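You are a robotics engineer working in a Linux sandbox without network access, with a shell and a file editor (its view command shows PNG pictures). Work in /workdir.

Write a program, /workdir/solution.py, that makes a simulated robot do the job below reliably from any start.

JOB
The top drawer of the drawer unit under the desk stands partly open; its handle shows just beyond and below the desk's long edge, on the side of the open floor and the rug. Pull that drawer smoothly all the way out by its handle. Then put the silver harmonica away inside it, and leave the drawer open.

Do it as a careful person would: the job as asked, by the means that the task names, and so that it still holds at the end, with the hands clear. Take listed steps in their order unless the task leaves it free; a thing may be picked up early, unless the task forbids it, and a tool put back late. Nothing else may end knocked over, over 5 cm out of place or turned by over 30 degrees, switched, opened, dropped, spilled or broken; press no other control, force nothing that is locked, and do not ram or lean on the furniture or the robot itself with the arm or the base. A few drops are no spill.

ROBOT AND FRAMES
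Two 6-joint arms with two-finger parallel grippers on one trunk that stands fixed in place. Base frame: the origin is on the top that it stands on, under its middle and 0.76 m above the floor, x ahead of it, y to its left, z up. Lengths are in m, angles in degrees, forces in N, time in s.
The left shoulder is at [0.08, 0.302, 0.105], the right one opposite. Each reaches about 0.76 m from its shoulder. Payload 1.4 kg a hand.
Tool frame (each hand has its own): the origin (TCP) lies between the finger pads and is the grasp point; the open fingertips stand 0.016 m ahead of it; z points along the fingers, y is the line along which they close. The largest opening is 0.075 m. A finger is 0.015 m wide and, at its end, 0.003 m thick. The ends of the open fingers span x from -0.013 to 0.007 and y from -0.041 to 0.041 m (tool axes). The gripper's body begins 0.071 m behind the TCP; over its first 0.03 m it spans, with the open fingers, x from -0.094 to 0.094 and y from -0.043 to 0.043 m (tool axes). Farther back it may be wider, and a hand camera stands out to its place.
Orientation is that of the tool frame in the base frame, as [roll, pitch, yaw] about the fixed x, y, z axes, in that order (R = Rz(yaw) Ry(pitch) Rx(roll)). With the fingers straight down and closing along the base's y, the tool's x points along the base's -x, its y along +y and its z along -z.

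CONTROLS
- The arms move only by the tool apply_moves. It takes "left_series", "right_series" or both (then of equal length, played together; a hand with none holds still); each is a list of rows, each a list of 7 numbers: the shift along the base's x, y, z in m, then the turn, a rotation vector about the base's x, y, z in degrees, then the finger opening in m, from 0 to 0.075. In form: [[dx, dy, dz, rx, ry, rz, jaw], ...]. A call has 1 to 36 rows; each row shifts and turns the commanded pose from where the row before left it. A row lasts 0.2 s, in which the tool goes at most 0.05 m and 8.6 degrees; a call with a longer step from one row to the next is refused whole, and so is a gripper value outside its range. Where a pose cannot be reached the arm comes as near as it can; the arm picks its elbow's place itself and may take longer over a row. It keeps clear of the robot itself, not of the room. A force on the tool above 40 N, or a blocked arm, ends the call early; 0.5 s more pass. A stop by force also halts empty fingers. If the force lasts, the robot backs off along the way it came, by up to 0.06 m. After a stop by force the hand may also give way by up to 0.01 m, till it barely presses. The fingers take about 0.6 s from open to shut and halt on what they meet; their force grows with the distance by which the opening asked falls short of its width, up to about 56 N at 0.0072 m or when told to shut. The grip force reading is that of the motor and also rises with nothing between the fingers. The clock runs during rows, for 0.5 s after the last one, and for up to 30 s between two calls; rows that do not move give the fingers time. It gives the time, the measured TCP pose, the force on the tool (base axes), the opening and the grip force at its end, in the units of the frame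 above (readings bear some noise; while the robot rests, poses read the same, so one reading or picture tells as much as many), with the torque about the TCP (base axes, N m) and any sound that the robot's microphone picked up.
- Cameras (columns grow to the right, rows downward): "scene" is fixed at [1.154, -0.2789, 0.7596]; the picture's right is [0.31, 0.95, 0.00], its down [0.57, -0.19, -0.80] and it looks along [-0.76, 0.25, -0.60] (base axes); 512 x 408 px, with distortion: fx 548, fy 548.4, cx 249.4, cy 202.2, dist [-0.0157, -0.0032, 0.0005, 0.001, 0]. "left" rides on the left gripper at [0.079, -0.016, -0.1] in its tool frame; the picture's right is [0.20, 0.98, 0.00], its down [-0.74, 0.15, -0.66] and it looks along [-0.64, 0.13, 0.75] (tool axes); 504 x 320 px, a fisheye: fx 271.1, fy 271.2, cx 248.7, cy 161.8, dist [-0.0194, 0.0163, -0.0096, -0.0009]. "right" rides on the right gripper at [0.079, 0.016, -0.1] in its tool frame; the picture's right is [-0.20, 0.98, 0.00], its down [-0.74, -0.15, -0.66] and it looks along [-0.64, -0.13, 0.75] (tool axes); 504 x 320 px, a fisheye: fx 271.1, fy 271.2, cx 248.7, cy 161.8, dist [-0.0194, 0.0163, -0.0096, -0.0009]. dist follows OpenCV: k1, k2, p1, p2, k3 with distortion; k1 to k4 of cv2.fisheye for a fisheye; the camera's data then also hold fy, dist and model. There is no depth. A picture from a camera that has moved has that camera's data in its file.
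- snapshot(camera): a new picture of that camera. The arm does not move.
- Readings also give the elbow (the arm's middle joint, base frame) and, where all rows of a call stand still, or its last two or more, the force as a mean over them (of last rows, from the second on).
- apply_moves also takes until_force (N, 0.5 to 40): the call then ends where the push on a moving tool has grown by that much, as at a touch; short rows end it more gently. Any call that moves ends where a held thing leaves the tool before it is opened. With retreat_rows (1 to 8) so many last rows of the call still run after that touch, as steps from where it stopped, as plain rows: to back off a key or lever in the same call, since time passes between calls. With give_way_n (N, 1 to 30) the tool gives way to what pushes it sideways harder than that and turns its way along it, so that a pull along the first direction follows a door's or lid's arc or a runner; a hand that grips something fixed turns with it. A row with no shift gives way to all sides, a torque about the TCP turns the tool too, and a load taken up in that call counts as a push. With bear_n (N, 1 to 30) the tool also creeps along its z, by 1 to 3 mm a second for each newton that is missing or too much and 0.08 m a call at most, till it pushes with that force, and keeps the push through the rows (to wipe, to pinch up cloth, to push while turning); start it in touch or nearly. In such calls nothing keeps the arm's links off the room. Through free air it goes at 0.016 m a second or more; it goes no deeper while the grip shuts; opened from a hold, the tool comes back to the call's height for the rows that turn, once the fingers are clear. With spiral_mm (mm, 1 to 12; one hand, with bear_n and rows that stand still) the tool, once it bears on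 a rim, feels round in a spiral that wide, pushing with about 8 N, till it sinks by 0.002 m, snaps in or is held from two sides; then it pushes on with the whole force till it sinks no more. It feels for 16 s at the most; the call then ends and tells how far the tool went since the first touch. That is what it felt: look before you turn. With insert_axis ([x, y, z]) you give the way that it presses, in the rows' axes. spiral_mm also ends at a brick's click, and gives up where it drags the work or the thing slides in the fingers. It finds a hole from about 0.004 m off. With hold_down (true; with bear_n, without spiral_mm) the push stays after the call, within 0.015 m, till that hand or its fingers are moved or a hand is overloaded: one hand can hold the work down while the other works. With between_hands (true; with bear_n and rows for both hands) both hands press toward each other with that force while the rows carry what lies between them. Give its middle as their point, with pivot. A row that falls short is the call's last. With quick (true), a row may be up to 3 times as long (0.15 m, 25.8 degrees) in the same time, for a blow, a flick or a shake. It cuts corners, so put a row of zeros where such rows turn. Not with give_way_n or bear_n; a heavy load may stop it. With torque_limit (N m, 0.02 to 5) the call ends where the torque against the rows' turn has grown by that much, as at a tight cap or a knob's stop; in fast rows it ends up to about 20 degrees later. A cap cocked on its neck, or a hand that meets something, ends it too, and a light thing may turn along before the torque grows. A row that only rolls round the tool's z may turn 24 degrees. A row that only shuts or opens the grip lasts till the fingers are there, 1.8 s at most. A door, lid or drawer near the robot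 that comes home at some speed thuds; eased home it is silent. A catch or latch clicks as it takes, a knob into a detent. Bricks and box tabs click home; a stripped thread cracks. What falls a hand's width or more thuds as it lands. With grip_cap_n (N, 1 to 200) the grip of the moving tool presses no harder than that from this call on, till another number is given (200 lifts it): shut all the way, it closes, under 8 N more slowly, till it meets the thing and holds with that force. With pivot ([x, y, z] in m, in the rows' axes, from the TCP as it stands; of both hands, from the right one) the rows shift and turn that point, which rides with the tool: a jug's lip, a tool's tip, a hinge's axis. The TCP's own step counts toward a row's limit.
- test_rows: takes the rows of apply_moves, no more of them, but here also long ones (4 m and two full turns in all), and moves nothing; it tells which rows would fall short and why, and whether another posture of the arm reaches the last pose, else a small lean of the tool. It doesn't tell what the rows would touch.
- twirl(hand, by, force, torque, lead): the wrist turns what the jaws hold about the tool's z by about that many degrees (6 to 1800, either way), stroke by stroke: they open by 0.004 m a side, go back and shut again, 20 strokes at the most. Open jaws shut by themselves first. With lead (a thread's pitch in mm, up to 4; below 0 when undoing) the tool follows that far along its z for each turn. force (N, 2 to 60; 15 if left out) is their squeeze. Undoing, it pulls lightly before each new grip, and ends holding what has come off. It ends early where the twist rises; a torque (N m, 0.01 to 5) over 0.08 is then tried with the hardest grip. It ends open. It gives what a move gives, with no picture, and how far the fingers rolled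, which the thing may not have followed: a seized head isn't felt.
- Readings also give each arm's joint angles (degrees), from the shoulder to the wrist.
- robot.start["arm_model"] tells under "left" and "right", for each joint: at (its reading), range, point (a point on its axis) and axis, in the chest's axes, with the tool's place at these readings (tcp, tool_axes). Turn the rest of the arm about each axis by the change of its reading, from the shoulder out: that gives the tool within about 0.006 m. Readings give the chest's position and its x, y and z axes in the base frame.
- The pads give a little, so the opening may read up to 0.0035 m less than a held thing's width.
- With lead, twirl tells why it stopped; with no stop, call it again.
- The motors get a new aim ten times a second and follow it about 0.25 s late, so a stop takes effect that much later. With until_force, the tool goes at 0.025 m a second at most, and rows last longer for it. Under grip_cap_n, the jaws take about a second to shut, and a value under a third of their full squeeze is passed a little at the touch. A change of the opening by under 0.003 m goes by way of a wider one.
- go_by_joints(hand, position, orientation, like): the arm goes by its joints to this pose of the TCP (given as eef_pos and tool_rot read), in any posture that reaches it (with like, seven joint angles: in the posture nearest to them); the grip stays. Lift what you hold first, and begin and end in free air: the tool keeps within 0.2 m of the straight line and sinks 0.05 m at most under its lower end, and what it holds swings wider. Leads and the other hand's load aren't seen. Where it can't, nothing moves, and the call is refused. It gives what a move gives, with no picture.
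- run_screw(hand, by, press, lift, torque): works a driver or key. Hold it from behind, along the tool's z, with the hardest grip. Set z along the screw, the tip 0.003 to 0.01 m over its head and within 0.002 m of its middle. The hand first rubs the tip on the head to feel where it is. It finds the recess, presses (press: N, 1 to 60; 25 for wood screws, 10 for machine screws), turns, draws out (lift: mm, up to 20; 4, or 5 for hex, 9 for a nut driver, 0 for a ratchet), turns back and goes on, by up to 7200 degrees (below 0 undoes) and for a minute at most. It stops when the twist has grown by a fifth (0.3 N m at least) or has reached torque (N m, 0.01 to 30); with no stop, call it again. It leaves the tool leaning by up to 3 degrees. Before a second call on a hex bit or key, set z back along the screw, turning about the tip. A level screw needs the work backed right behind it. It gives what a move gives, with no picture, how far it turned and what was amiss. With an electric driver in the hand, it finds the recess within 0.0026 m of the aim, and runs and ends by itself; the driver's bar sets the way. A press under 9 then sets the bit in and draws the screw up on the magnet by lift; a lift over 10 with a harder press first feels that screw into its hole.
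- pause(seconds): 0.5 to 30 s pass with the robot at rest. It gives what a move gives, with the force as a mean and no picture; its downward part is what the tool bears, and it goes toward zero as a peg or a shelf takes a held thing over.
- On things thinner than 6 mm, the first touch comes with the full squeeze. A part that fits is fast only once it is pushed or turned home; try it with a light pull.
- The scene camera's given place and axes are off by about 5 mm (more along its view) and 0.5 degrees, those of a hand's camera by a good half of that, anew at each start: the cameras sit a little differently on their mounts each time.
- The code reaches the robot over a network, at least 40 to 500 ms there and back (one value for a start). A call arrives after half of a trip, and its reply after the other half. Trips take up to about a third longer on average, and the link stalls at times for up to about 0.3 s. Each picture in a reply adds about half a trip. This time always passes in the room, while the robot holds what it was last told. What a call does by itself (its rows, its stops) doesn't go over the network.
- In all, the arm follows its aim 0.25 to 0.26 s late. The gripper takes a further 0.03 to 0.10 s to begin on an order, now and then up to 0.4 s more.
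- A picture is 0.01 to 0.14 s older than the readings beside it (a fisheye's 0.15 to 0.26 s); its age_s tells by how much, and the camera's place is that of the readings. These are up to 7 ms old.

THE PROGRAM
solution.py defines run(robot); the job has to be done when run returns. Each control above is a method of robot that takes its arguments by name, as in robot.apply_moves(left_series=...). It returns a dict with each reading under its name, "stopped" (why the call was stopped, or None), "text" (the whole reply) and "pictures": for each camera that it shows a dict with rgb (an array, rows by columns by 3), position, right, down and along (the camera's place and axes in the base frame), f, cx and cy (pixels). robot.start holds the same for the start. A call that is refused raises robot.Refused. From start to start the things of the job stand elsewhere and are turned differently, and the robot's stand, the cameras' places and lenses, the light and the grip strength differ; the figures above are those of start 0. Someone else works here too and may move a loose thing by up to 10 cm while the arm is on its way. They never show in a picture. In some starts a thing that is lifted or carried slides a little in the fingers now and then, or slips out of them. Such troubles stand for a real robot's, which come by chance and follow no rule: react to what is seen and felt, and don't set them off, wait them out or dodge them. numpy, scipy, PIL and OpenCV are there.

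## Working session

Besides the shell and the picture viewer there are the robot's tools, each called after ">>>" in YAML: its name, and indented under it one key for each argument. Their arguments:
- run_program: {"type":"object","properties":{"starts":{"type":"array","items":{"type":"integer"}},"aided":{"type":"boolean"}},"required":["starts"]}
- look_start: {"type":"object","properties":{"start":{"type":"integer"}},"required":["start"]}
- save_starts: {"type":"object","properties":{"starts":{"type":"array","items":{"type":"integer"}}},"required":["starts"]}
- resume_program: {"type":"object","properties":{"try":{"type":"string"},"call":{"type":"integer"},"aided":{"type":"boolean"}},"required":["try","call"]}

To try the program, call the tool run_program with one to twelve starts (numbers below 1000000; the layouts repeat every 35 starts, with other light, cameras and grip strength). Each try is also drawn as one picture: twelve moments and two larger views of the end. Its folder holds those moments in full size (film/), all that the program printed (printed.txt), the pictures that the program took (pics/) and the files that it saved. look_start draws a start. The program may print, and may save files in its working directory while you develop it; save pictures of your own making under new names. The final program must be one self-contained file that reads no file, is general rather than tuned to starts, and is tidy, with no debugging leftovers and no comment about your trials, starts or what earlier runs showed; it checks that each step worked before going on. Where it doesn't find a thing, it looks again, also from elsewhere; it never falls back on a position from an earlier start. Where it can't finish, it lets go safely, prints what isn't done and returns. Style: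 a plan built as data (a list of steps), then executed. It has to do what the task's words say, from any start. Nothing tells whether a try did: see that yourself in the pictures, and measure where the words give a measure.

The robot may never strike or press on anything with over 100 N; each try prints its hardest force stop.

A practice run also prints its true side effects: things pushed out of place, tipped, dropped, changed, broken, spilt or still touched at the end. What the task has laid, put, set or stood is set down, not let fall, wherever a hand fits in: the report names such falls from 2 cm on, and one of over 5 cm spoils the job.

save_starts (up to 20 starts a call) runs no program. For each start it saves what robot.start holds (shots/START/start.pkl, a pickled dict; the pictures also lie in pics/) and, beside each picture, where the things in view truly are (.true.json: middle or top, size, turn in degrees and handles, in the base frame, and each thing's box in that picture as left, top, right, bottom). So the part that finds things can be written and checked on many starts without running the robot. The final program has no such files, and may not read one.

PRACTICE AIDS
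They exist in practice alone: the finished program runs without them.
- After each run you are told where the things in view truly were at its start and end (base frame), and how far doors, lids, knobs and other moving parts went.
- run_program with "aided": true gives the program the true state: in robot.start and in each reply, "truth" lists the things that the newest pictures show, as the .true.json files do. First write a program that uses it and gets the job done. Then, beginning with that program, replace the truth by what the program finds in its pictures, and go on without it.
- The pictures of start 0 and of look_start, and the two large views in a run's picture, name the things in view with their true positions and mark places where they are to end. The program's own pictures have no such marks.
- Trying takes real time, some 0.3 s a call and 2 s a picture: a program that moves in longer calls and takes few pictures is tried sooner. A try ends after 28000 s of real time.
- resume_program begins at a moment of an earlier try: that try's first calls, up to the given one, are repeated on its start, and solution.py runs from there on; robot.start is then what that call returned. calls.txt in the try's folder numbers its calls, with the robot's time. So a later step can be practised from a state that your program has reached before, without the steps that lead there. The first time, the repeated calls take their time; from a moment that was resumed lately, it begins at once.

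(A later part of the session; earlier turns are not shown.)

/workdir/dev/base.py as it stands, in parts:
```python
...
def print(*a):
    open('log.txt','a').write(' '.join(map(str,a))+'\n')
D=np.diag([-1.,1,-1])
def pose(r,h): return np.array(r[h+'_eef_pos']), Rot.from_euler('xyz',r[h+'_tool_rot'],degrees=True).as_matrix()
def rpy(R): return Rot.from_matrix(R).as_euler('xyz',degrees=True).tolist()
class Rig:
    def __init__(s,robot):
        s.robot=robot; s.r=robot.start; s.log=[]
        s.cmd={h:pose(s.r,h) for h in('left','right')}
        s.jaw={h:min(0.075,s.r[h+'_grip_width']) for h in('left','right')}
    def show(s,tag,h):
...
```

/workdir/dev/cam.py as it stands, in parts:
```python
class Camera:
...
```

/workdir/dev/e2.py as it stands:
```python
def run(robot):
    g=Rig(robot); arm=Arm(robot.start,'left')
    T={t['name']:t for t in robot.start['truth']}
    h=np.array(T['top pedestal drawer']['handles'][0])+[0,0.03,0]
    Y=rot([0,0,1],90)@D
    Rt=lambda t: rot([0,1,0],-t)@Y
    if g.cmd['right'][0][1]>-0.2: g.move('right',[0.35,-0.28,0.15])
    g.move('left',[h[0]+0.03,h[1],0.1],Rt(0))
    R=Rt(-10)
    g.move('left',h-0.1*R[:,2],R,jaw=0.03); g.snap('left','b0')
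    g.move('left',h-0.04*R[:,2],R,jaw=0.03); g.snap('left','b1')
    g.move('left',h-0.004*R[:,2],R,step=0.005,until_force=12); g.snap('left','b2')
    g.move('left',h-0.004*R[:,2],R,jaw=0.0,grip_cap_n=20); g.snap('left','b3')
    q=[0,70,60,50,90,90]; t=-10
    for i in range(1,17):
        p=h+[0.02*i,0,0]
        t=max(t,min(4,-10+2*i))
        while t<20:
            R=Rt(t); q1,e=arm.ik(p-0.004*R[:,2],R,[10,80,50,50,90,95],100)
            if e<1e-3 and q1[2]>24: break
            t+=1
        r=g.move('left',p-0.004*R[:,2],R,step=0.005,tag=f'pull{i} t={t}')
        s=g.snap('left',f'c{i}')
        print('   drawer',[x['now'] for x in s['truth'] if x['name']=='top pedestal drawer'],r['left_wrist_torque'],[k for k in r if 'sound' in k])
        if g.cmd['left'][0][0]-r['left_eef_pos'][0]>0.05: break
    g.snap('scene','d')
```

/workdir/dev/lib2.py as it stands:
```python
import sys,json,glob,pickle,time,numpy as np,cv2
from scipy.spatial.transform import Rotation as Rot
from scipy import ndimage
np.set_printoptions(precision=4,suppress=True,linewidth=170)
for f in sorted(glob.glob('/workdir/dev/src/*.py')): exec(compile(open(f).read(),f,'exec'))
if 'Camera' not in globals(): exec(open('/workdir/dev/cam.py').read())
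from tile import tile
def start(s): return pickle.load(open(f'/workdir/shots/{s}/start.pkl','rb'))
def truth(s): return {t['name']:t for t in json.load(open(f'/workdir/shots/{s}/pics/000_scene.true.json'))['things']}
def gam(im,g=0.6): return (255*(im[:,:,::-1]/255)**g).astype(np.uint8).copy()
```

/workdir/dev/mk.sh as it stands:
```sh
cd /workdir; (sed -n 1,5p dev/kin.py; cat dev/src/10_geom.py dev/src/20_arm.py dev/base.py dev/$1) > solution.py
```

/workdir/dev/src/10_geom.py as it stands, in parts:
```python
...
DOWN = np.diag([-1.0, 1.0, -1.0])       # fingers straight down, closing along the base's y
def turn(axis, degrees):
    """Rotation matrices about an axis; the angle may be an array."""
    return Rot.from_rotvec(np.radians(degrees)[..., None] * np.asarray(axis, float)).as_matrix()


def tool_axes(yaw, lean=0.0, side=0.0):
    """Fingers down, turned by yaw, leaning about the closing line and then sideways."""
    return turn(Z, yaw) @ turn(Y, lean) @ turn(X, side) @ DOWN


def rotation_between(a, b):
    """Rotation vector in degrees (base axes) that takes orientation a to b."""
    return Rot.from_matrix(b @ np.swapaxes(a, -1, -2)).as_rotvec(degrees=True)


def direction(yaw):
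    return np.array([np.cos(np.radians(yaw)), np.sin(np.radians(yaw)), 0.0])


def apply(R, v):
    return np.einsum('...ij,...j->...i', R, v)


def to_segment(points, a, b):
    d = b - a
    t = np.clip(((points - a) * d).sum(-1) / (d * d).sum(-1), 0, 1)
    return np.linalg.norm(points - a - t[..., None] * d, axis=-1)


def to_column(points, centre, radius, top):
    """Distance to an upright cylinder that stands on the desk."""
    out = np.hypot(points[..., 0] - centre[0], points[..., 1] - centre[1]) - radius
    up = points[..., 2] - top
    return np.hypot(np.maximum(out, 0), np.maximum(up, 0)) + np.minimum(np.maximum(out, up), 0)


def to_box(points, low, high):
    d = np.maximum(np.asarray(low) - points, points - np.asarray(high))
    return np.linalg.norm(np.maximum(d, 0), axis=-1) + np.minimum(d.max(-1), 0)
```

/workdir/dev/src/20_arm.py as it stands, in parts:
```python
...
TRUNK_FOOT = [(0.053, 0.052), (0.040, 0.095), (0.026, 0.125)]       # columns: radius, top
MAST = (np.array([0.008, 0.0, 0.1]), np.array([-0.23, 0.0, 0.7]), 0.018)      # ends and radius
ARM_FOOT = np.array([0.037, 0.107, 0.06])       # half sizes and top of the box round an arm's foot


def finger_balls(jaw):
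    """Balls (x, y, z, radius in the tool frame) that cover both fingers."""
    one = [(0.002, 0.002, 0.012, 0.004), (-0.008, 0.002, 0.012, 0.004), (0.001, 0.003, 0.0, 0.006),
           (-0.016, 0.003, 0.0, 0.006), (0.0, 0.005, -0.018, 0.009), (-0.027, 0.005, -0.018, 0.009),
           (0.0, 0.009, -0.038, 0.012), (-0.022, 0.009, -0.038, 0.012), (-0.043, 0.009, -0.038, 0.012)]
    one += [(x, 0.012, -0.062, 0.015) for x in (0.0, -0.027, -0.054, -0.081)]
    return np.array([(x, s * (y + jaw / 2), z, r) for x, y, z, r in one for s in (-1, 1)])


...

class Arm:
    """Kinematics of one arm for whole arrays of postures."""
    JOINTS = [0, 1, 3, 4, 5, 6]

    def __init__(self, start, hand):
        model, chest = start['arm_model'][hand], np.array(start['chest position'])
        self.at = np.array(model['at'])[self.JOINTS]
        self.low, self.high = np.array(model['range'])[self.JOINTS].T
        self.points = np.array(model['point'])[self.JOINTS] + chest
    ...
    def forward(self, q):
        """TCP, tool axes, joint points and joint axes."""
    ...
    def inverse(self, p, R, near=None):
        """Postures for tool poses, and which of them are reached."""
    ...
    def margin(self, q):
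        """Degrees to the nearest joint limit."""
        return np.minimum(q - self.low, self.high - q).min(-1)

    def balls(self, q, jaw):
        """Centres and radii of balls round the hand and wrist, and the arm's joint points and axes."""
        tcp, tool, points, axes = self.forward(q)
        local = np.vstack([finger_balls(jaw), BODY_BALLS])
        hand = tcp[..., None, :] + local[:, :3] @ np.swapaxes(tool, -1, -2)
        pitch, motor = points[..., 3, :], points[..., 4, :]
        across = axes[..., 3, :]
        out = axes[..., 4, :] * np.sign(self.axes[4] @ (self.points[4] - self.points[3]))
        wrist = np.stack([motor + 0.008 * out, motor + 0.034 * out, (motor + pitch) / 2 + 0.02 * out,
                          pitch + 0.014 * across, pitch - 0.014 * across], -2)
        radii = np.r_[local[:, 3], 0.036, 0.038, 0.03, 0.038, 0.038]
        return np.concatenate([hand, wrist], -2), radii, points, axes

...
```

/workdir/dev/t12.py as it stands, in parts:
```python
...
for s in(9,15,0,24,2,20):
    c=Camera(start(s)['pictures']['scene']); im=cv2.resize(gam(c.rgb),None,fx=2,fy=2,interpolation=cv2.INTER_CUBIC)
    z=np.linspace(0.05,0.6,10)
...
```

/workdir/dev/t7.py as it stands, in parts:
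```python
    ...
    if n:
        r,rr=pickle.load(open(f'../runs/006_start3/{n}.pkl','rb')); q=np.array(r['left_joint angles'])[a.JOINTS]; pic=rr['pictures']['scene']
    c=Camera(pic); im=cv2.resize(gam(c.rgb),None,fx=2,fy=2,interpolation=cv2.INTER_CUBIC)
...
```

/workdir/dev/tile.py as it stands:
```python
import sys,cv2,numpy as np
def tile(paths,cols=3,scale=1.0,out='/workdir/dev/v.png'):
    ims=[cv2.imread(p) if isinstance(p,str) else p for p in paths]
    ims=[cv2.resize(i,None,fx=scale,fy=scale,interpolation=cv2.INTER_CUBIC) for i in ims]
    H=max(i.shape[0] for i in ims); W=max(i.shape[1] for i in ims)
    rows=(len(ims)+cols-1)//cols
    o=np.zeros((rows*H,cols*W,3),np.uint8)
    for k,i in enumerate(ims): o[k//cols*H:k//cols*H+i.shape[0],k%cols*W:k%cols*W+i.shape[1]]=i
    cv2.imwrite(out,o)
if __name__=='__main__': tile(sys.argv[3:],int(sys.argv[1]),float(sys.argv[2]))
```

```bash
cd /workdir/dev
python3 - <<'E'
s=open('src/20_arm.py').read()
i=s.index("    def balls(self")
s=s[:i]+'''    def balls(self, q, local):
        """Centres and radii of the hand's balls and the wrist's, with the joint points and axes."""
        tcp, tool, points, axes = self.forward(q)
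        hand = tcp[..., None, :] + local[:, :3] @ np.swapaxes(tool, -1, -2)
        pitch, motor, across = points[..., 3, :], points[..., 4, :], axes[..., 3, :]
        out = axes[..., 4, :] * np.sign(self.axes[4] @ (self.points[4] - self.points[3]))
        wrist = np.stack([motor + 0.008 * out, motor + 0.034 * out, (motor + pitch) / 2 + 0.02 * out,
                          pitch + 0.014 * across, pitch - 0.014 * across], -2)
        radii = np.r_[local[:, 3], 0.035, 0.036, 0.03, 0.037, 0.037]
        return np.concatenate([hand, wrist], -2), radii, points, axes

    def clearance(self, q, local, room, at_work=False):
        """Least gap to the robot's own body and to the room. At work the fingers may reach the surface."""
        centres, radii, points, axes = self.balls(q, local)
        shoulder, elbow, across = points[..., 1:2, :], points[..., 2:3, :], axes[..., 1:2, :]
        foot = self.points[0] * [1, 1, 0]
        gaps = [to_column(centres, (0, 0), r, top) for r, top in TRUNK_FOOT]
        gaps += [to_segment(centres, *MAST[:2]) - MAST[2],
                 to_segment(centres, shoulder - 0.014 * across, shoulder + 0.014 * across) - 0.043,
                 to_segment(centres, shoulder, elbow) - 0.03,
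                 to_box(centres, foot - ARM_FOOT, foot + ARM_FOOT) + ARM_FOOT_SLACK,
                 room.distance(centres, surfaces=(radii > FINGER_BALL) | (not at_work))]
        return (np.min(gaps, 0) - radii).min(-1)

'''
s=s.replace("ARM_FOOT = np.array([0.037, 0.107, 0.06])       # half sizes and top of the box round an arm's foot",
"""ARM_FOOT = np.array([0.037, 0.107, 0.06])       # half sizes of the box that the arm keeps out of, round its foot
ARM_FOOT_SLACK = 0.004                          # that box is mostly air
FINGER_BALL = 0.0125                            # balls up to this size belong to the fingers""")
i=s.index("def finger_balls"); j=s.index("class Arm")
s=s[:i]+'''def hand_balls(jaw):
    """Balls (x, y, z, radius in the tool frame) that cover the fingers, the gripper and its camera."""
    finger = [(0.002, 0.002, 0.012, 0.004), (-0.008, 0.002, 0.012, 0.004), (0.001, 0.003, 0.0, 0.006),
              (-0.016, 0.003, 0.0, 0.006), (0.0, 0.005, -0.018, 0.009), (-0.027, 0.005, -0.018, 0.009)]
    finger += [(x, 0.009, -0.038, 0.012) for x in (0.0, -0.022, -0.043)]
    finger += [(x, 0.012, -0.062, 0.015) for x in (0.0, -0.027, -0.054, -0.081)]
    balls = [(x, side * (y + jaw / 2), z, r) for x, y, z, r in finger for side in (-1, 1)]
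    balls += [(x, y, -0.083, 0.018) for x in (-0.014, -0.046, -0.078) for y in (-0.04, 0.0, 0.04)]
    balls += [(-0.044, 0.0, z, 0.031) for z in (-0.11, -0.14, -0.17)] + [(-0.08, 0.0, -0.11, 0.02)]
    balls += [(0.0, -0.005, -0.122, 0.013), (0.03, -0.009, -0.118, 0.013), (0.06, -0.013, -0.114, 0.013),
              (0.088, -0.018, -0.111, 0.021)]
    return np.array(balls)


'''+s[j:]
open('src/20_arm.py','w').write(s)
E
cat > src/00_head.py <<'E'
"""Pull the top drawer all the way out by its handle, then put the harmonica away in it.

The scene camera gives rough places and the left hand's camera exact ones. The left arm does the
work; the right one only makes room. Lengths are in m, angles in degrees, forces in N.
"""
from collections import namedtuple

import cv2
import numpy as np
from scipy import ndimage
from scipy.optimize import least_squares, minimize
from scipy.spatial.transform import Rotation as Rot

# The harmonica: length, width, height.
HARMONICA = np.array([0.102, 0.028, 0.021])

# The drawer, measured from the middle of its handle's bar. It slides along the base's x.
BAR_RADIUS, BAR_HALF, POST_Y = 0.006, 0.083, 0.064
FRONT_X, FRONT_THICK, FRONT_HALF, FRONT_TOP, FRONT_BOTTOM = -0.037, 0.016, 0.205, 0.055, -0.040
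INSIDE_X, INSIDE_HALF, FLOOR_Z = -0.068, 0.165, -0.026
DESK_EDGE_X = -0.15                     # the desk's edge is no nearer to the handle before the pull
CLUTTER_HEIGHT = 0.06                   # allowed for whatever else stands on the desk near the trunk


class Trouble(Exception):
    """A step did not work."""


E
cat > src/30_motion.py <<'E'

# ---------------------------------------------------------------- moving a hand

class Hand:
    """One arm of the robot. Free moves start from the measured pose, so errors do not add up."""

    def __init__(self, robot, side):
        self.robot, self.side, self.reading = robot, side, robot.start
        self.arm = Arm(robot.start, side)
        self.jaw = min(self.width, 0.075)

    @property
    def position(self):
        return np.array(self.reading[self.side + '_eef_pos'])

    @property
    def axes(self):
        return Rot.from_euler('xyz', self.reading[self.side + '_tool_rot'], degrees=True).as_matrix()

    @property
    def posture(self):
        return np.array(self.reading[self.side + '_joint angles'])[Arm.JOINTS]

    @property
    def width(self):
        return self.reading[self.side + '_grip_width']

    def rows(self, positions, axes):
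        """Rows that lead through a list of poses."""
        steps = np.c_[np.diff(positions, axis=0), rotation_between(axes[:-1], axes[1:])]
        return np.c_[steps, np.full(len(steps), self.jaw)]

    def batches(self, rows):
        return [{self.side + '_series': part.tolist()} for part in np.array_split(rows, -(-len(rows) // 36))]

    def play(self, rows, **options):
        """Runs rows; tells why they were stopped, or None."""
        for batch in self.batches(rows):
            self.reading = self.robot.apply_moves(**batch, **options)
            if self.reading['stopped']:
                return self.reading['stopped']
        return None

    def line(self, shift, spin, step):
        """Rows for a straight move that starts and ends gently."""
        shift, spin = np.asarray(shift, float), np.asarray(spin, float)
        share = eased(max(np.linalg.norm(shift) / step, np.linalg.norm(spin) / min(7.0, 300 * step)))
        return np.c_[np.diff(share)[:, None] * np.r_[shift, spin], np.full(len(share) - 1, self.jaw)]

    def shift(self, shift, spin=(0, 0, 0), step=0.015, **options):
        """Moves the commanded pose by this much, whatever the hand bears against."""
        return self.play(self.line(shift, spin, step), **options)

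    def move(self, position, axes=None, step=0.015):
        """Goes straight to a pose through free air."""
        axes = self.axes if axes is None else axes
        for _ in range(3):
            stopped = self.shift(position - self.position, rotation_between(self.axes, axes), step)
            if stopped:
                raise Trouble(f'the {self.side} arm was stopped ({stopped})')
            if np.linalg.norm(position - self.position) < 0.005:
                return
        if np.linalg.norm(position - self.position) > 0.012:
            raise Trouble(f'the {self.side} arm did not get to where it should')

    def set_jaw(self, width, force=None):
        self.jaw = width
        self.play(np.array([[0, 0, 0, 0, 0, 0, width]] * 3), **({'grip_cap_n': force} if force else {}))

    def look(self):
        return Camera(self.robot.snapshot(camera=self.side)['pictures'][self.side])

    def route_rows(self, route, step):
        """Rows along a chain of postures."""
        fine = np.vstack([np.linspace(a, b, 40, endpoint=False) for a, b in zip(route, route[1:])] + [route[-1]])
        tcp, tool, _, _ = self.arm.forward(fine)
        effort = np.maximum(np.linalg.norm(np.diff(tcp, axis=0), axis=1) / step,
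                            np.linalg.norm(rotation_between(tool[:-1], tool[1:]), axis=1) / min(7.0, 300 * step))
        done = np.r_[0, np.cumsum(effort + 1e-9)]
        at = eased(done[-1]) * done[-1]
        tcp, tool, _, _ = self.arm.forward(np.stack([np.interp(at, done, joint) for joint in fine.T], -1))
        return self.rows(tcp, tool)

    def allows(self, rows):
        """Whether the robot's own check lets the arm follow these rows."""
        if len(rows) > 36:
            groups = np.array_split(rows, 36)
            spins = [Rot.from_rotvec(group[:, 3:6], degrees=True) for group in groups]
            rows = np.array([[*group[:, :3].sum(0), *chained(spin).as_rotvec(degrees=True), group[-1, 6]]
                             for group, spin in zip(groups, spins)])
        return 'fall short' not in self.robot.test_rows(**self.batches(rows)[0])['text']

    def travel(self, position, axes, room, balls=None, posture=None, step=0.02):
        """Goes to a pose round the robot's body and what is known of the room."""
        if posture is None:
            posture, reached = self.arm.inverse(position, axes)
            if not reached:
                raise Trouble('a pose is out of reach')
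        balls = hand_balls(self.jaw) if balls is None else balls
        for route in routes(self.arm, self.posture, posture, balls, room):
            rows = self.route_rows(route, step)
            if self.allows(rows):
                stopped = self.play(rows)
                if stopped:
                    raise Trouble(f'the {self.side} arm was stopped ({stopped})')
                if np.linalg.norm(position - self.position) > 0.005:
                    self.move(position, axes)
                return
        raise Trouble('there is no clear way for the arm')


def eased(rows):
    """Shares of a move after each row: soft start, the full rate in the middle, soft end."""
    count = int(np.ceil(rows)) + 2
    rate = np.minimum(1, np.minimum(np.arange(count) + 1, count - np.arange(count)) / 3)
    return np.r_[0, np.cumsum(rate)] / rate.sum() if count > 4 else np.linspace(0, 1, count + 1)


def chained(turns):
    total = Rot.identity()
    for one in turns:
        total = one * total
    return total


# ---------------------------------------------------------------- planning

class Room:
    """What the left arm has to keep clear of."""
    CELL, CORNER, SIZE = 0.004, np.array([-0.32, -0.2]), (140, 190)

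    def __init__(self, handle):
        self.desk_edge = handle[0] + DESK_EDGE_X
        self.handle = np.array(handle)
        self.set_clutter(np.zeros(self.SIZE, bool))

    @classmethod
    def cells(cls):
        return cls.CORNER + cls.CELL * np.moveaxis(np.indices(cls.SIZE), 0, -1)

    def set_clutter(self, taken):
        taken = taken.copy()
        taken[0] = taken[:, 0] = taken[:, -1] = True
        self.clutter = ndimage.distance_transform_edt(~taken) * self.CELL

    def distance(self, points, surfaces):
        desk = to_box(points, (-2, -2, -0.05), (self.desk_edge, 2, 0.0))
        drawer = to_box(points, self.handle + (-1, -FRONT_HALF, -1), self.handle + (0, FRONT_HALF, FRONT_TOP))
        cell = np.clip(np.rint((points[..., :2] - self.CORNER) / self.CELL).astype(int), 0, np.array(self.SIZE) - 1)
        clutter = np.hypot(self.clutter[cell[..., 0], cell[..., 1]], np.maximum(points[..., 2] - CLUTTER_HEIGHT, 0))
        return np.minimum(np.where(surfaces, np.minimum(desk, drawer), 1.0), clutter)


def routes(arm, start, goal, balls, room, count=6):
    """The best few chains of postures from start to goal, with up to two stops between."""
    wanted = 0.022
    least = min(0.008, arm.clearance(np.array([start, goal]), balls, room).min() - 0.003)

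    def cost(a, b):
        q = a[:, None] + np.linspace(0, 1, 25)[:, None] * (b - a)[:, None]
        gap = arm.clearance(q, balls, room)
        tcp, tool, _, _ = arm.forward(q)
        length = np.linalg.norm(np.diff(tcp, axis=1), axis=-1).sum(1) + 0.002 * np.abs(b - a).max(1)
        burden = (np.maximum(wanted - gap, 0) / 0.005) ** 2 + 3 * (1 + tool[..., 2, 2]) + 5 * np.maximum(tcp[..., 2], 0)
        return np.where(gap.min(1) > least, length * (1 + burden.mean(1)), np.inf), gap.min(1)

    direct, gap = cost(start[None], goal[None])
    if gap[0] > wanted:
        yield [start, goal]
    rng = np.random.default_rng(0)
    places = rng.uniform((-0.08, 0.02, 0.05), (0.3, 0.3, 0.16), (700, 3))
    stops, reached = arm.inverse(places, tool_axes(*rng.uniform((-180, -35, -25), (180, 35, 25), (700, 3)).T))
    near = [start + rng.uniform(-0.1, 1.1, (500, 1)) * (goal - start) + rng.normal(0, (12, 10, 10, 12, 15, 30), (500, 6))]
    stops = np.vstack([stops[reached]] + near)
    stops = stops[(arm.margin(stops) > 3) & (arm.clearance(stops, balls, room) > 0.016)]
    detour = np.abs(stops - start).max(1) + np.abs(stops - goal).max(1)
    stops = stops[np.argsort(detour)[:260]]
    first, last = (cost(np.broadcast_to(end, stops.shape), stops)[0] for end in (start, goal))
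    i, j = (index.ravel() for index in np.meshgrid(np.argsort(first)[:16], np.argsort(last)[:16]))
    middle = cost(stops[i], stops[j])[0]
    options = [(direct[0], [])] + [(c, [stop]) for c, stop in zip(first + last, stops)]
    options += [(c, [a, b]) for c, a, b in zip(first[i] + middle + last[j] + 0.05, stops[i], stops[j])]
    for total, between in sorted(options, key=lambda option: option[0])[:count]:
        if np.isfinite(total):
            yield [start, *between, goal]


# A way to take the harmonica: turned half round or not, askew, leaning, tipped sideways, off its
# middle; and the way back from it, as a lean from straight up.
Grasp = namedtuple('Grasp', 'flip skew lean side offset back')
HOVER = 0.06
TIP_HEIGHT = 0.003


def grasp_pose(grasp, place, yaw):
    """TCP and tool axes for a harmonica that lies at place (on its surface); fields may be arrays."""
    axes = tool_axes(yaw + grasp.flip + grasp.skew, grasp.lean, grasp.side)
    between_tips = place + np.multiply.outer(grasp.offset, direction(yaw))
    tcp = between_tips - axes @ np.array([-0.003, 0, 0.012])
    lowest = (axes[..., 2, :] @ np.array([[0.007, 0, 0.016], [-0.013, 0, 0.016]]).T).min(-1)
    tcp[..., 2] = place[2] + TIP_HEIGHT - lowest
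    return tcp, axes


def way_back(grasp, yaw):
    return -tool_axes(yaw + grasp.flip + grasp.skew, grasp.back)[..., 2]


def opening(grasp):
    return 0.058 + 0.0005 * np.abs(grasp.skew)


def awkwardness(grasp):
    return (grasp.skew / 9) ** 2 + (grasp.side / 7) ** 2 + (grasp.lean / 28) ** 2 + (grasp.offset / 0.016) ** 2


def grasp_gaps(arm, grasp, place, yaw, room, balls):
    """Least clearance on the way down for each grasp (negative where it is out of reach), and the upper postures."""
    tcp, axes = grasp_pose(grasp, place, yaw)
    gap, q = np.full(len(tcp), np.inf), None
    for height in (0, HOVER / 2, HOVER):
        q, reached = arm.inverse(tcp + height * way_back(grasp, yaw), axes, q)
        usable = reached & (arm.margin(q) > 3) & (q[:, 2] > 25)
        gap = np.minimum(gap, np.where(usable, arm.clearance(q, balls, room, at_work=True), -1))
    return gap, q


def grasp_cost(grasp, gap):
    return awkwardness(grasp) + np.where(gap > 0.004, (np.maximum(0.026 - gap, 0) / 0.0045) ** 2, np.inf)


def ranked_grasps(arm, place, yaw, room, count=8):
    """The best grasps, each with its cost."""
    table = np.reshape(np.meshgrid((0, 180), (-32, -24, -16, -8, 0, 8, 16, 24, 32), (-35, -24, -12, 0, 12, 22, 32),
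                                   (-7, 0, 7), (-0.03, -0.02, -0.01, 0, 0.01, 0.02, 0.03), 0), (6, -1))
    q, reached = arm.inverse(*grasp_pose(Grasp(*table), place, yaw))
    table, q = table[:, reached], q[reached]
    rough = grasp_cost(Grasp(*table), arm.clearance(q, hand_balls(0.06), room, at_work=True))
    table = np.repeat(table[:, np.argsort(rough)[:120]], 3, axis=1)
    table[5] = table[2] / 2 + np.tile((0, -20, 20), table.shape[1] // 3)
    costs = np.full(table.shape[1], np.inf)
    for skew in np.unique(np.abs(table[1])):
        some = np.abs(table[1]) == skew
        grasps = Grasp(*table[:, some])
        gap, _ = grasp_gaps(arm, grasps, place, yaw, room, hand_balls(opening(grasps)[0]))
        costs[some] = grasp_cost(grasps, gap) + (grasps.back / 40) ** 2
    return [(Grasp(*table[:, i]), costs[i]) for i in np.argsort(costs)[:count] if np.isfinite(costs[i])]

E
cat > t16.py <<'E'
from lib2 import *
st=start(0); a=Arm(st,'left')
for s in range(25):
    T=truth(s); h=T['harmonica']; room=Room(T['top pedestal drawer']['handles'][0]); room.handle[0]+=0.245
    place=np.array(h['centre'])*[1,1,0]; t=time.time()
    gs=ranked_grasps(a,place,h['yaw'],room); t1=time.time()-t
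    if not gs: print(s,'none'); continue
    g,c=gs[0]; G=Grasp(*np.array(g)[:,None]); gap,q=grasp_gaps(a,G,place,h['yaw'],room,hand_balls(opening(g)))
    q0,_=a.inverse(np.array([0.32,0.3,0.12]),DOWN); t=time.time()
    r=next(routes(a,q0,q[0],hand_balls(opening(g)),room),None)
    m=-1 if r is None else min(a.clearance(np.linspace(u,v,50),hand_balls(opening(g)),room).min() for u,v in zip(r,r[1:]))
    print(s,np.array(g),f'cost {c:.1f} awk {awkwardness(g):.1f} gap {gap[0]*1000:.0f}',q[0].round(),f'{t1:.1f}s route',r and len(r),f'{m*1000:.0f} {time.time()-t:.1f}s')
E
python3 t16.py
```

```text
Traceback (most recent call last):
  File "/workdir/dev/t16.py", line 10, in <module>
    r=next(routes(a,q0,q[0],hand_balls(opening(g)),room),None)
  File "/workdir/dev/src/30_motion.py", line 167, in routes
    direct, gap = cost(start[None], goal[None])
                  ~~~~^^^^^^^^^^^^^^^^^^^^^^^^^
  File "/workdir/dev/src/30_motion.py", line 161, in cost
    gap = arm.clearance(q, balls, room)
  File "/workdir/dev/src/20_arm.py", line 94, in clearance
    centres, radii, points, axes = self.balls(q, local)
                                   ~~~~~~~~~~^^^^^^^^^^
  File "/workdir/dev/src/20_arm.py", line 83, in balls
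    tcp, tool, points, axes = self.forward(q)
                              ~~~~~~~~~~~~^^^
  File "/workdir/dev/src/20_arm.py", line 47, in forward
    R = R @ turn(axis, q[..., i] - self.at[i])
            ~~~~^^^^^^^^^^^^^^^^^^^^^^^^^^^^^^
  File "/workdir/dev/src/10_geom.py", line 9, in turn
    return Rot.from_rotvec(np.radians(degrees)[..., None] * np.asarray(axis, float)).as_matrix()
           ~~~~~~~~~~~~~~~^^^^^^^^^^^^^^^^^^^^^^^^^^^^^^^^^^^^^^^^^^^^^^^^^^^^^^^^^^
  File "scipy/spatial/transform/_rotation.pyx", line 1280, in scipy.spatial.transform._rotation.Rotation.from_rotvec
ValueError: Expected `rot_vec` to have shape (3,) or (N, 3), got (1, 25, 3)
```

```bash
cd /workdir/dev; python3 - <<'E'
s=open('src/10_geom.py').read()
s=s.replace("""    return Rot.from_rotvec(np.radians(degrees)[..., None] * np.asarray(axis, float)).as_matrix()""",
"""    angle, cross = np.radians(degrees)[..., None, None], np.cross(np.eye(3), axis)
    return np.eye(3) + np.sin(angle) * cross + (1 - np.cos(angle)) * (cross @ cross)""")
s=s.replace('Rotation matrices about an axis;','Rotation matrices about a unit axis;')
s=s.replace('''def apply(R, v):
    return np.einsum('...ij,...j->...i', R, v)


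''','')
open('src/10_geom.py','w').write(s)
E
python3 -c "
from lib2 import *
print(turn(Z,30)-Rot.from_euler('z',30,degrees=True).as_matrix())"; python3 t16.py
```

```text
[[0. 0. 0.]
 [0. 0. 0.]
 [0. 0. 0.]]
0 [  0.     0.   -12.     0.     0.01  -6.  ] cost 1.0 awk 0.6 gap 23 [ 96. -22. 131.  65. 100.  60.] 0.2s route 2 42 0.0s
1 [180.   0.  22.   0.   0.  -9.] cost 0.7 awk 0.6 gap 35 [ 60.   8. 113.  70.  71.  60.] 0.2s route 2 42 0.0s
2 [ 0.  8.  0. -7.  0.  0.] cost 2.9 awk 1.8 gap 21 [ 83. -18. 131.  64.  84.  26.] 0.2s route 2 38 0.0s
3 [0. 0. 0. 0. 0. 0.] cost 0.0 awk 0.0 gap 30 [ 122.  -19.  131.   68.   90. -109.] 0.2s route 3 28 0.7s
4 [  0.    -8.   -35.     0.     0.01   2.5 ] cost 4.0 awk 2.7 gap 21 [114. -36. 142.  49. 115.  42.] 0.2s route 2 32 0.0s
5 [  0. -32.   0.   7.   0.   0.] cost 18.7 awk 13.6 gap 16 [118. -20. 132.  64.  96. -38.] 0.2s route 3 15 0.7s
6 [180.    32.   -24.     7.    -0.01   8.  ] cost 16.8 awk 14.8 gap 20 [112. -29. 136.  56. 109.  33.] 0.2s route 3 18 0.7s
7 [  0.    16.   -35.     0.     0.02   2.5 ] cost 10.3 awk 6.3 gap 17 [100. -38. 144.  44. 108.  27.] 0.2s route 3 20 0.6s
8 [ 0.    0.   22.    0.    0.01 -9.  ] cost 1.1 awk 1.0 gap 26 [153.  -0. 123.  79.  88.   6.] 0.3s route 3 14 0.6s
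9 [180.   0.  12.   0.   0.   6.] cost 0.2 awk 0.2 gap 46 [ 69.   2. 116.  74.  88.  10.] 0.2s route 2 57 0.0s
10 [ 0.   16.   12.   -7.    0.02  6.  ] cost 18.0 awk 5.9 gap 10 [ 87. -10. 127.  73.  81.  12.] 0.3s route 3 18 0.6s
11 [ 0.    0.   12.    0.    0.02  6.  ] cost 1.8 awk 1.7 gap 26 [ 62.  -4. 122.  73.  85.  26.] 0.2s route 2 34 0.0s
12 [180.   0.  12.   0.   0.   6.] cost 0.2 awk 0.2 gap 31 [140. -10. 127.  73.  97. -36.] 0.2s route 4 25 0.6s
13 [ 0.    0.   12.    0.    0.03  6.  ] cost 3.7 awk 3.7 gap 26 [ 29. -18. 133.  72.  80.  54.] 0.2s route 2 33 0.0s
14 [ 0.   -8.   12.    0.    0.03  6.  ] cost 6.1 awk 4.5 gap 20 [ 39. -14. 130.  72.  81.  46.] 0.2s route 2 28 0.0s
15 [ 0.    0.   12.    7.    0.03 26.  ] cost 18.7 awk 4.7 gap 9 [121.  -6. 125.  69. 101. -23.] 0.2s route None -1000 0.6s
16 [0. 0. 0. 0. 0. 0.] cost 0.2 awk 0.0 gap 24 [ 81. -11. 125.  66.  90.  25.] 0.2s route 2 41 0.0s
17 [ 0.  8. 22.  0.  0. 11.] cost 1.5 awk 1.4 gap 26 [166.  -8. 130.  77. 102. -33.] 0.2s route 3 19 0.6s
18 [ 0.   -8.   22.    0.    0.01 11.  ] cost 5.9 awk 1.8 gap 17 [124.   1. 121.  78.  97. -19.] 0.3s route None -1000 0.6s
19 [180.   0.   0.   0.   0.   0.] cost 0.0 awk 0.0 gap 36 [127. -11. 125.  66.  90. -37.] 0.2s route 3 24 0.6s
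20 [  0.   0. -24.   0.   0.   8.] cost 2.2 awk 0.7 gap 21 [ 85. -27. 135.  57.  71. -51.] 0.2s route 2 38 0.0s
21 [0. 0. 0. 0. 0. 0.] cost 0.0 awk 0.0 gap 38 [137. -19. 131.  68.  90. -52.] 0.2s route 3 28 0.6s
22 [180.    0.  -35.   -7.    0.    2.5] cost 2.6 awk 2.6 gap 26 [ 68. -18. 133.  42.  62. -37.] 0.1s route 2 36 0.0s
23 [  0.   8. -24.   0.   0.   8.] cost 1.6 awk 1.5 gap 29 [118. -28. 136.  51. 102.  30.] 0.2s route 3 23 0.6s
24 [180.   -24.    32.     7.    -0.03  16.  ] cost 16.5 awk 12.9 gap 18 [ 26.   5. 124.  82.  78.  31.] 0.2s route 2 33 0.0s
```

```bash
cd /workdir/dev; python3 - <<'E'
s=open('src/30_motion.py').read()
i=s.index("def routes("); j=s.index("# A way to take the harmonica")
s=s[:i]+'''def routes(arm, start, goal, balls, room):
    """Chains of postures from start to goal: the direct one if it is roomy, then those of random road maps."""
    wanted = 0.022
    least = min(0.008, arm.clearance(np.array([start, goal]), balls, room).min() - 0.003)
    scale = np.array([1, 1, 1, 0.8, 0.7, 0.45])

    def cost(a, b, checks):
        q = a[:, None] + np.linspace(0, 1, checks)[:, None] * (b - a)[:, None]
        gap = arm.clearance(q, balls, room)
        tcp, tool, _, _ = arm.forward(q)
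        burden = (np.maximum(wanted - gap, 0) / 0.004) ** 2 + 3 * (1 + tool[..., 2, 2]) + 5 * np.maximum(tcp[..., 2], 0)
        length = np.linalg.norm((b - a) * scale, axis=1) + 1e-3
        return np.where(gap.min(1) > least, length * (1 + burden.mean(1)), np.inf), gap.min(1)

    def cheapest(nodes, i, j, checks):
        """Cheapest chain from the first node to the last over the edges i-j."""
        parts = np.array_split(np.arange(len(i)), 1 + len(i) * checks // 8000)
        weights = np.concatenate([cost(nodes[i[part]], nodes[j[part]], checks)[0] for part in parts])
        free = np.isfinite(weights)
        graph = coo_matrix((weights[free] + 1, (i[free], j[free])), (len(nodes),) * 2)
        before = dijkstra(graph, False, len(nodes) - 1, return_predecessors=True)[1]
        chain = [0]
        while before[chain[-1]] >= 0:
            chain.append(before[chain[-1]])
        return nodes[chain] if len(chain) > 1 else None

    if cost(start[None], goal[None], 60)[1][0] > wanted:
        yield [start, goal]
    rng = np.random.default_rng(0)
    spread = np.array([10, 8, 8, 10, 12, 22])
    for _ in range(4):
        along = np.clip(rng.uniform(-0.3, 1.3, (2500, 1)), 0, 1)
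        nodes = start + along * (goal - start) + rng.normal(0, spread, (2500, 6)) * rng.uniform(0.4, 2, (2500, 1))
        nodes = nodes[arm.margin(nodes) > 3]
        nodes = np.vstack([start, nodes[arm.clearance(nodes, balls, room) > least + 0.005][:600], goal])
        near = np.argsort(np.linalg.norm((nodes[:, None] - nodes) * scale, axis=-1), axis=1)[:, 1:11]
        pairs = np.unique(np.sort(np.c_[np.repeat(np.arange(len(nodes)), near.shape[1]), near.ravel()], axis=1), axis=0)
        chain = cheapest(nodes, *pairs.T, 8)
        if chain is not None:
            chain = np.vstack([np.linspace(a, b, 2, endpoint=False) for a, b in zip(chain, chain[1:])] + [goal])
            chain = cheapest(chain, *np.triu_indices(len(chain), 1), 40)
        if chain is not None:
            yield list(chain)


'''+s[j:]
open('src/30_motion.py','w').write(s)
s=open('src/00_head.py').read()
s=s.replace("from scipy.spatial","from scipy.sparse import coo_matrix\nfrom scipy.sparse.csgraph import dijkstra\nfrom scipy.spatial")
open('src/00_head.py','w').write(s)
E
python3 t16.py | sed 's/\[[^]]*\]//' | awk 'NR==4||NR==6||NR==7||NR==8||NR==9||NR==11||NR==13||NR==16||NR==18||NR==19||NR==20||NR==24'
```

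```text
3  cost 0.0 awk 0.0 gap 30 [ 122.  -19.  131.   68.   90. -109.] 0.2s route 6 19 1.7s
5  cost 18.7 awk 13.6 gap 16 [118. -20. 132.  64.  96. -38.] 0.2s route 5 18 1.5s
6  cost 16.8 awk 14.8 gap 20 [112. -29. 136.  56. 109.  33.] 0.2s route 4 21 1.5s
7  cost 10.3 awk 6.3 gap 17 [100. -38. 144.  44. 108.  27.] 0.2s route 4 20 1.5s
8  cost 1.1 awk 1.0 gap 26 [153.  -0. 123.  79.  88.   6.] 0.3s route 5 18 1.5s
10  cost 18.0 awk 5.9 gap 10 [ 87. -10. 127.  73.  81.  12.] 0.3s route 3 18 1.4s
12  cost 0.2 awk 0.2 gap 31 [140. -10. 127.  73.  97. -36.] 0.2s route 6 15 1.6s
15  cost 18.7 awk 4.7 gap 9 [121.  -6. 125.  69. 101. -23.] 0.2s route 6 12 1.5s
17  cost 1.5 awk 1.4 gap 26 [166.  -8. 130.  77. 102. -33.] 0.2s route 5 25 1.8s
18  cost 5.9 awk 1.8 gap 17 [124.   1. 121.  78.  97. -19.] 0.3s route 6 19 1.5s
19  cost 0.0 awk 0.0 gap 36 [127. -11. 125.  66.  90. -37.] 0.2s route 5 19 1.5s
23  cost 1.6 awk 1.5 gap 29 [118. -28. 136.  51. 102.  30.] 0.2s route 6 19 1.6s
```

```bash
cd /workdir/dev; cat > src/40_camera.py <<'E'

# ---------------------------------------------------------------- cameras

class Camera:
    """A picture with the place and lens that took it."""

    def __init__(self, picture):
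        self.rgb = picture['rgb']
        self.position = np.array(picture['position'], float)
        self.axes = Rot.from_matrix(np.array([picture[k] for k in ('right', 'down', 'along')], float).T).as_matrix()
        self.focal = np.array([picture['f'], picture.get('fy', picture['f'])])
        self.centre = np.array([picture['cx'], picture['cy']])
        self.dist = np.array(picture['dist'], float)
        self.fisheye = picture['model'] == 'fisheye'

    def project(self, points):
        x, y, z = np.moveaxis((np.asarray(points, float) - self.position) @ self.axes, -1, 0)
        k = self.dist
        if self.fisheye:
            r = np.hypot(x, y) + 1e-12
            angle = np.minimum(np.arctan2(r, z), 1.3)
            gain = angle * np.polyval([*k[::-1], 1], angle ** 2) / r
            u, v = x * gain, y * gain
        else:
            x, y = np.clip(np.array([x, y]) / np.maximum(z, 1e-3), -1.2, 1.2)
            rr = x * x + y * y
            gain = 1 + rr * (k[0] + rr * (k[1] + rr * k[4]))
            u = x * gain + 2 * k[2] * x * y + k[3] * (rr + 2 * x * x)
            v = y * gain + k[2] * (rr + 2 * y * y) + 2 * k[3] * x * y
        return np.stack([u, v], -1) * self.focal + self.centre

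    def sample(self, image, points):
        """The image's values at these places, NaN outside the picture."""
        uv = self.project(points)
        return ndimage.map_coordinates(image, [uv[..., 1], uv[..., 0]], order=1, cval=np.nan)

E
cat > src/70_job.py <<'E'

# ---------------------------------------------------------------- the job

BAR_DEPTH = 0.005               # the bar is held this far ahead of the TCP
ROOMY_SPOT = np.array([0.035, 0.118, 0.0])      # midway between the trunk and the left arm's foot
ASIDE = np.array([0.25, 0.5, 0.13])             # where the left hand hides nothing from the scene camera


def pulling_axes(tilt):
    """Fingers down and closing along x, their tips tilted away from the robot."""
    return turn(Y, -tilt) @ tool_axes(90.0)


class Job:
    def __init__(self, robot):
        self.robot = robot
        self.left, self.right = Hand(robot, 'left'), Hand(robot, 'right')
        self.room = None
        self.at_stop = False
        self.place = self.yaw = self.grasp = None

    def scene(self):
        return Camera(self.robot.snapshot(camera='scene')['pictures']['scene'])

    # ------------------------------------------------------------ the drawer

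    def make_room(self):
        """Takes the right hand to its own side."""
        own_side = self.right.arm.points[0] * [1, 1, 0] + (0.32, 0, 0.14)
        if self.right.position[1] > own_side[1] + 0.06:
            self.right.move(own_side, DOWN, step=0.03)

    def find_handle(self):
        self.room = Room(self.see_handle())

    def hold_on_bar(self):
        """The place on the bar that lets the arm reach farthest, well between the posts."""
        return self.room.handle + Y * np.clip(self.left.arm.points[0, 1] - 0.044 - self.room.handle[1], -0.025, 0.025)

    def grip_handle(self):
        hand, axes = self.left, pulling_axes(-8.0)
        hand.set_jaw(0.034)
        hand.travel(self.hold_on_bar() - 0.11 * axes[:, 2], axes, self.room, step=0.03)
        for distance in (0.06, 0.03, BAR_DEPTH):
            self.room.handle = self.see_handle_close()
            target = self.hold_on_bar() - distance * axes[:, 2]
            if distance > BAR_DEPTH:
                hand.move(target, axes, step=0.012)
            elif hand.shift(target - hand.position, step=0.005, until_force=14):
                raise Trouble('the fingers met something on the way to the handle')
        hand.set_jaw(0.0, force=22)
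        if not 0.007 < hand.width < 0.02:
            raise Trouble('the fingers did not close on the handle')

    def draw(self, start, tilt, most_tilt, distance):
        """One even pull along x from the commanded pose (start, tilt), as far as the arm reaches.

        Returns the commanded way and tilt at its end, and whether a force ended it."""
        hand = self.left
        way, tilts = np.meshgrid(np.arange(0.0, distance, 0.002), np.arange(tilt, most_tilt + 0.01, 0.5), indexing='ij')
        way, tilts = way.ravel(), tilts.ravel()
        q, reached = hand.arm.inverse(start + way[:, None] * X, pulling_axes(tilts))
        reached &= q[:, 2] > 23
        if not reached.any():
            return 0.0, tilt, False
        end = np.flatnonzero(reached & (way == way[reached].max()))[0]
        rows = hand.line(way[end] * X, (tilt - tilts[end]) * Y, max(0.005, way[end] / 32))
        return way[end], tilts[end], bool(hand.play(rows, until_force=16))

    def pull_to_stop(self, tilt, most_tilt, distance):
        """Pulls as far as the hold allows and tries a little more; tells whether the drawer's stop was felt."""
        hand, start = self.left, self.left.position
        way, tilt, stopped = self.draw(start, tilt, most_tilt, distance)
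        if stopped:
            way, tilt = hand.position[0] - start[0], self.tilt()
            way, tilt, _ = np.array(self.draw(start + way * X, tilt, most_tilt, 0.026)) + (way, 0, 0)
        before = hand.position[0]
        more, tilt, _ = self.draw(start + way * X, tilt, most_tilt + 3.5, 0.015)
        levering = abs(hand.reading['left_wrist_torque'][1]) > 0.8
        at_stop = more > 0.009 and hand.position[0] - before < 0.35 * more and not levering
        self.note('pull', start, way, more, tilt, 'got', before - start[0], hand.position[0] - before, self.tilt(), stopped, hand.reading['left_wrist_torque'], at_stop)
        lag = start[0] + way + more - hand.position[0]
        hand.shift(-max(lag - 0.008, 0) * X, max(tilt - self.tilt() - 2, 0) * Y, step=0.008)
        return at_stop

    def tilt(self):
        return np.degrees(np.arcsin(self.left.axes[0, 2]))

    def pull_drawer(self):
        hand = self.left
        offset = self.room.handle[0] - hand.position[0]
        self.at_stop = self.pull_to_stop(-8.0, 6.0, 0.4)
        held = hand.width > 0.007
        self.room.handle[0] = hand.position[0] + offset
        hand.set_jaw(0.021)
        hand.shift(0.1 * Z, step=0.012)
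        if not held:
            raise Trouble('the handle slipped out of the fingers')

    def finish_pull(self):
        """Beyond the reach of the grip, the outer finger of the open hand hooks behind the bar."""
        if self.at_stop:
            return
        hand, axes = self.left, pulling_axes(0.0)
        behind = FRONT_X / 2 - 0.002 - 0.075 / 2
        hand.set_jaw(0.075)
        hand.move(self.hold_on_bar() + (behind, 0, 0.095), axes)
        for height in (0.045, 0.006):
            self.room.handle = self.see_handle_close()
            target = self.hold_on_bar() + (behind, 0, height)
            if hand.shift(target - hand.position, step=0.006, until_force=14):
                raise Trouble('the fingers met something on the way behind the handle')
        self.at_stop = self.pull_to_stop(0.0, 7.0, 0.14)
        self.room.handle[0] = hand.position[0] + 0.075 / 2 + 0.004 + BAR_RADIUS
        hand.shift(-0.016 * X, 2 * Y, step=0.008)
        hand.shift(0.1 * Z, step=0.012)
        if not self.at_stop:
            raise Trouble("the drawer's stop was not felt")

    # ------------------------------------------------------------ the harmonica

    def step_aside(self):
        self.left.travel(ASIDE, tool_axes(50.0), self.room, step=0.035)

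    def find_harmonica(self):
        self.step_aside()
        self.place, self.yaw = self.see_harmonica()

    def hover(self):
        """Goes over the harmonica with the best grasp that the robot's own check allows."""
        hand = self.left
        for grasp, cost in ranked_grasps(hand.arm, self.place, self.yaw, self.room):
            tcp, axes = grasp_pose(grasp, self.place, self.yaw)
            back = HOVER * way_back(grasp, self.yaw)
            hand.set_jaw(opening(grasp))
            hand.travel(tcp + back, axes, self.room)
            self.note('grasp', np.array(grasp), cost)
            if hand.allows(hand.line(-back, (0, 0, 0), 0.01)):
                self.grasp = grasp
                return
        raise Trouble('the harmonica cannot be reached where it lies')

    def touch_down(self, target, beyond):
        """Lowers the hand to a target and up to so much beyond, until it touches; then takes the push away."""
        hand = self.left
        goal = target - beyond * Z
        stopped = hand.shift(goal - hand.position, step=0.004, until_force=8)
        self.note('touch', stopped, hand.position - target, hand.reading['left_wrist_force'])
        if not stopped:
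            hand.shift(max(hand.position[2] - goal[2], 0) * Z, step=0.004)
        return stopped

    def pick(self):
        hand = self.left
        self.hover()
        self.place, self.yaw = self.see_harmonica_close()
        tcp, axes = grasp_pose(self.grasp, self.place, self.yaw)
        back = way_back(self.grasp, self.yaw)
        hand.move(tcp + 0.028 * back, axes, step=0.008)
        hand.look()
        self.touch_down(tcp, 0.009)
        hand.shift(0.002 * Z)
        hand.look()
        hand.set_jaw(0.0, force=35)
        self.note('width', hand.width, hand.position - tcp)
        hand.look()
        self.grasp = self.grasp._replace(skew=0.0)
        hand.shift(0.05 * back, step=0.008)
        self.note('width', hand.width)
        hand.look()
        if not self.holding():
            raise Trouble('the harmonica is not in the fingers')

    def holding(self):
        return 0.018 < self.left.width < 0.045

    def loaded_balls(self):
        """The hand's balls and those of the harmonica in it."""
        tcp, axes = grasp_pose(self.grasp, np.zeros(3), 0.0)
        along = np.linspace(-0.04, 0.04, 5)[:, None] * X + HARMONICA[2] / 2 * Z
        return np.vstack([hand_balls(HARMONICA[1]), np.c_[(along - tcp) @ axes, np.full(5, 0.012)]])

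    def put_away(self):
        hand, balls = self.left, self.loaded_balls()
        spot = self.room.handle + (-0.235, 0.075, FLOOR_Z)
        yaws = np.arange(0.0, 360, 10)
        poses = [grasp_pose(self.grasp, spot, yaw) for yaw in yaws]
        tcp, axes = (np.array(part) for part in zip(*poses))
        q, reached = hand.arm.inverse(tcp, axes)
        high, reached_high = hand.arm.inverse(tcp * [1, 1, 0] + 0.06 * Z, axes)
        cost = np.where(reached & reached_high, np.abs(high - hand.posture)[:, 5] + 5 * np.maximum(20 - hand.arm.margin(q), 0), np.inf)
        best = np.argmin(cost)
        hand.travel(tcp[best] * [1, 1, 0] + 0.06 * Z, axes[best], self.room, balls, step=0.015)
        self.note('width', hand.width)
        hand.move(tcp[best] + 0.1 * Z, axes[best], step=0.02)
        hand.look()
        hand.move(tcp[best] + 0.02 * Z, axes[best], step=0.015)
        self.note('width', hand.width)
        self.touch_down(tcp[best], 0.012)
        hand.set_jaw(0.05)
        hand.shift(0.13 * Z)
        hand.look()
        self.step_aside()
        self.scene()

E
cat > devrun.py <<'E'

import pickle, traceback
np.set_printoptions(precision=4,suppress=True,linewidth=200)
class Spy:
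    def __init__(s,robot):
        s.r=robot; s.start=robot.start; s.Refused=robot.Refused; s.last=robot.start; s.n=0; s.tag='start'; s.truth={}; s.keep(robot.start)
    def keep(s,r):
        for t in r.get('truth',[]): s.truth[t['name']]=t
    def log(s,*a): open('log.txt','a').write(' '.join(str(round(float(x),4)) if isinstance(x,float) else str(x) for x in a)+'\n')
    def snapshot(s,camera):
        s.n+=1; r=s.r.snapshot(camera=camera); s.keep(r)
        pickle.dump(dict(tag=s.tag,cam=camera,pic=r['pictures'][camera],reading={k:v for k,v in s.last.items() if k not in('pictures','text','truth')},truth=dict(s.truth),seen=[t['name'] for t in r.get('truth',[])]),open(f's{s.n:03d}_{camera}.pkl','wb'))
        return r
    def apply_moves(s,**k):
        s.n+=1; r=s.r.apply_moves(**k); s.last=r; s.keep(r); h='left' if 'left_series' in k else 'right'
        rows=np.array(k[h+'_series'])
        open('moves.txt','a').write(f"{s.n} {s.tag} {h} t={r['time']} n={len(rows)} d={rows[:,:3].sum(0)} p={r[h+'_eef_pos']} F={r[h+'_wrist_force']} T={r[h+'_wrist_torque']} w={r[h+'_grip_width']} g={r[h+'_grip_force']} q={r[h+'_joint angles']} {r['stopped']} {[ (x,r[x]) for x in r if x not in s.start and 'allow' not in x]}\n")
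        if r['stopped']: s.log('  STOP',s.n,r['stopped'])
        return r
    def test_rows(s,**k):
        s.n+=1; r=s.r.test_rows(**k)
        if 'fall short' in r['text']: s.log('  TEST',r['text'][:30],r['text'][r['text'].find('('):][:110])
        return r
    def pause(s,**k):
        s.n+=1; r=s.r.pause(**k); s.last=r; return r
E
cat > aided1.py <<'E'
class TJob(Job):
    def note(s,*a): s.robot.log(' ',*a)
    def see_handle(s): s.scene(); return np.array(s.robot.truth['top pedestal drawer']['handles'][0])
    def see_handle_close(s): s.left.look(); return np.array(s.robot.truth['top pedestal drawer']['handles'][0])
    def th(s):
        h=s.robot.truth['harmonica']; return np.array(h['centre'])-[0,0,0.0105],h['yaw']
    def see_harmonica(s): s.scene(); return s.th()
    def see_harmonica_close(s): s.left.look(); return s.th()
def run(robot):
    spy=Spy(robot); job=TJob(spy)
    for f in 'make_room find_handle grip_handle pull_drawer finish_pull find_harmonica pick put_away'.split():
        spy.tag=f; spy.log(f,spy.n)
        try: getattr(job,f)()
        except Exception: spy.log(traceback.format_exc()[-500:]); break
E
cat > mk.sh <<'E'
cd /workdir; (cat dev/src/*.py; for f in "$@"; do cat dev/$f; done) > solution.py; python3 -m py_compile solution.py
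E
sh mk.sh devrun.py aided1.py
```

```text
(no output)
```

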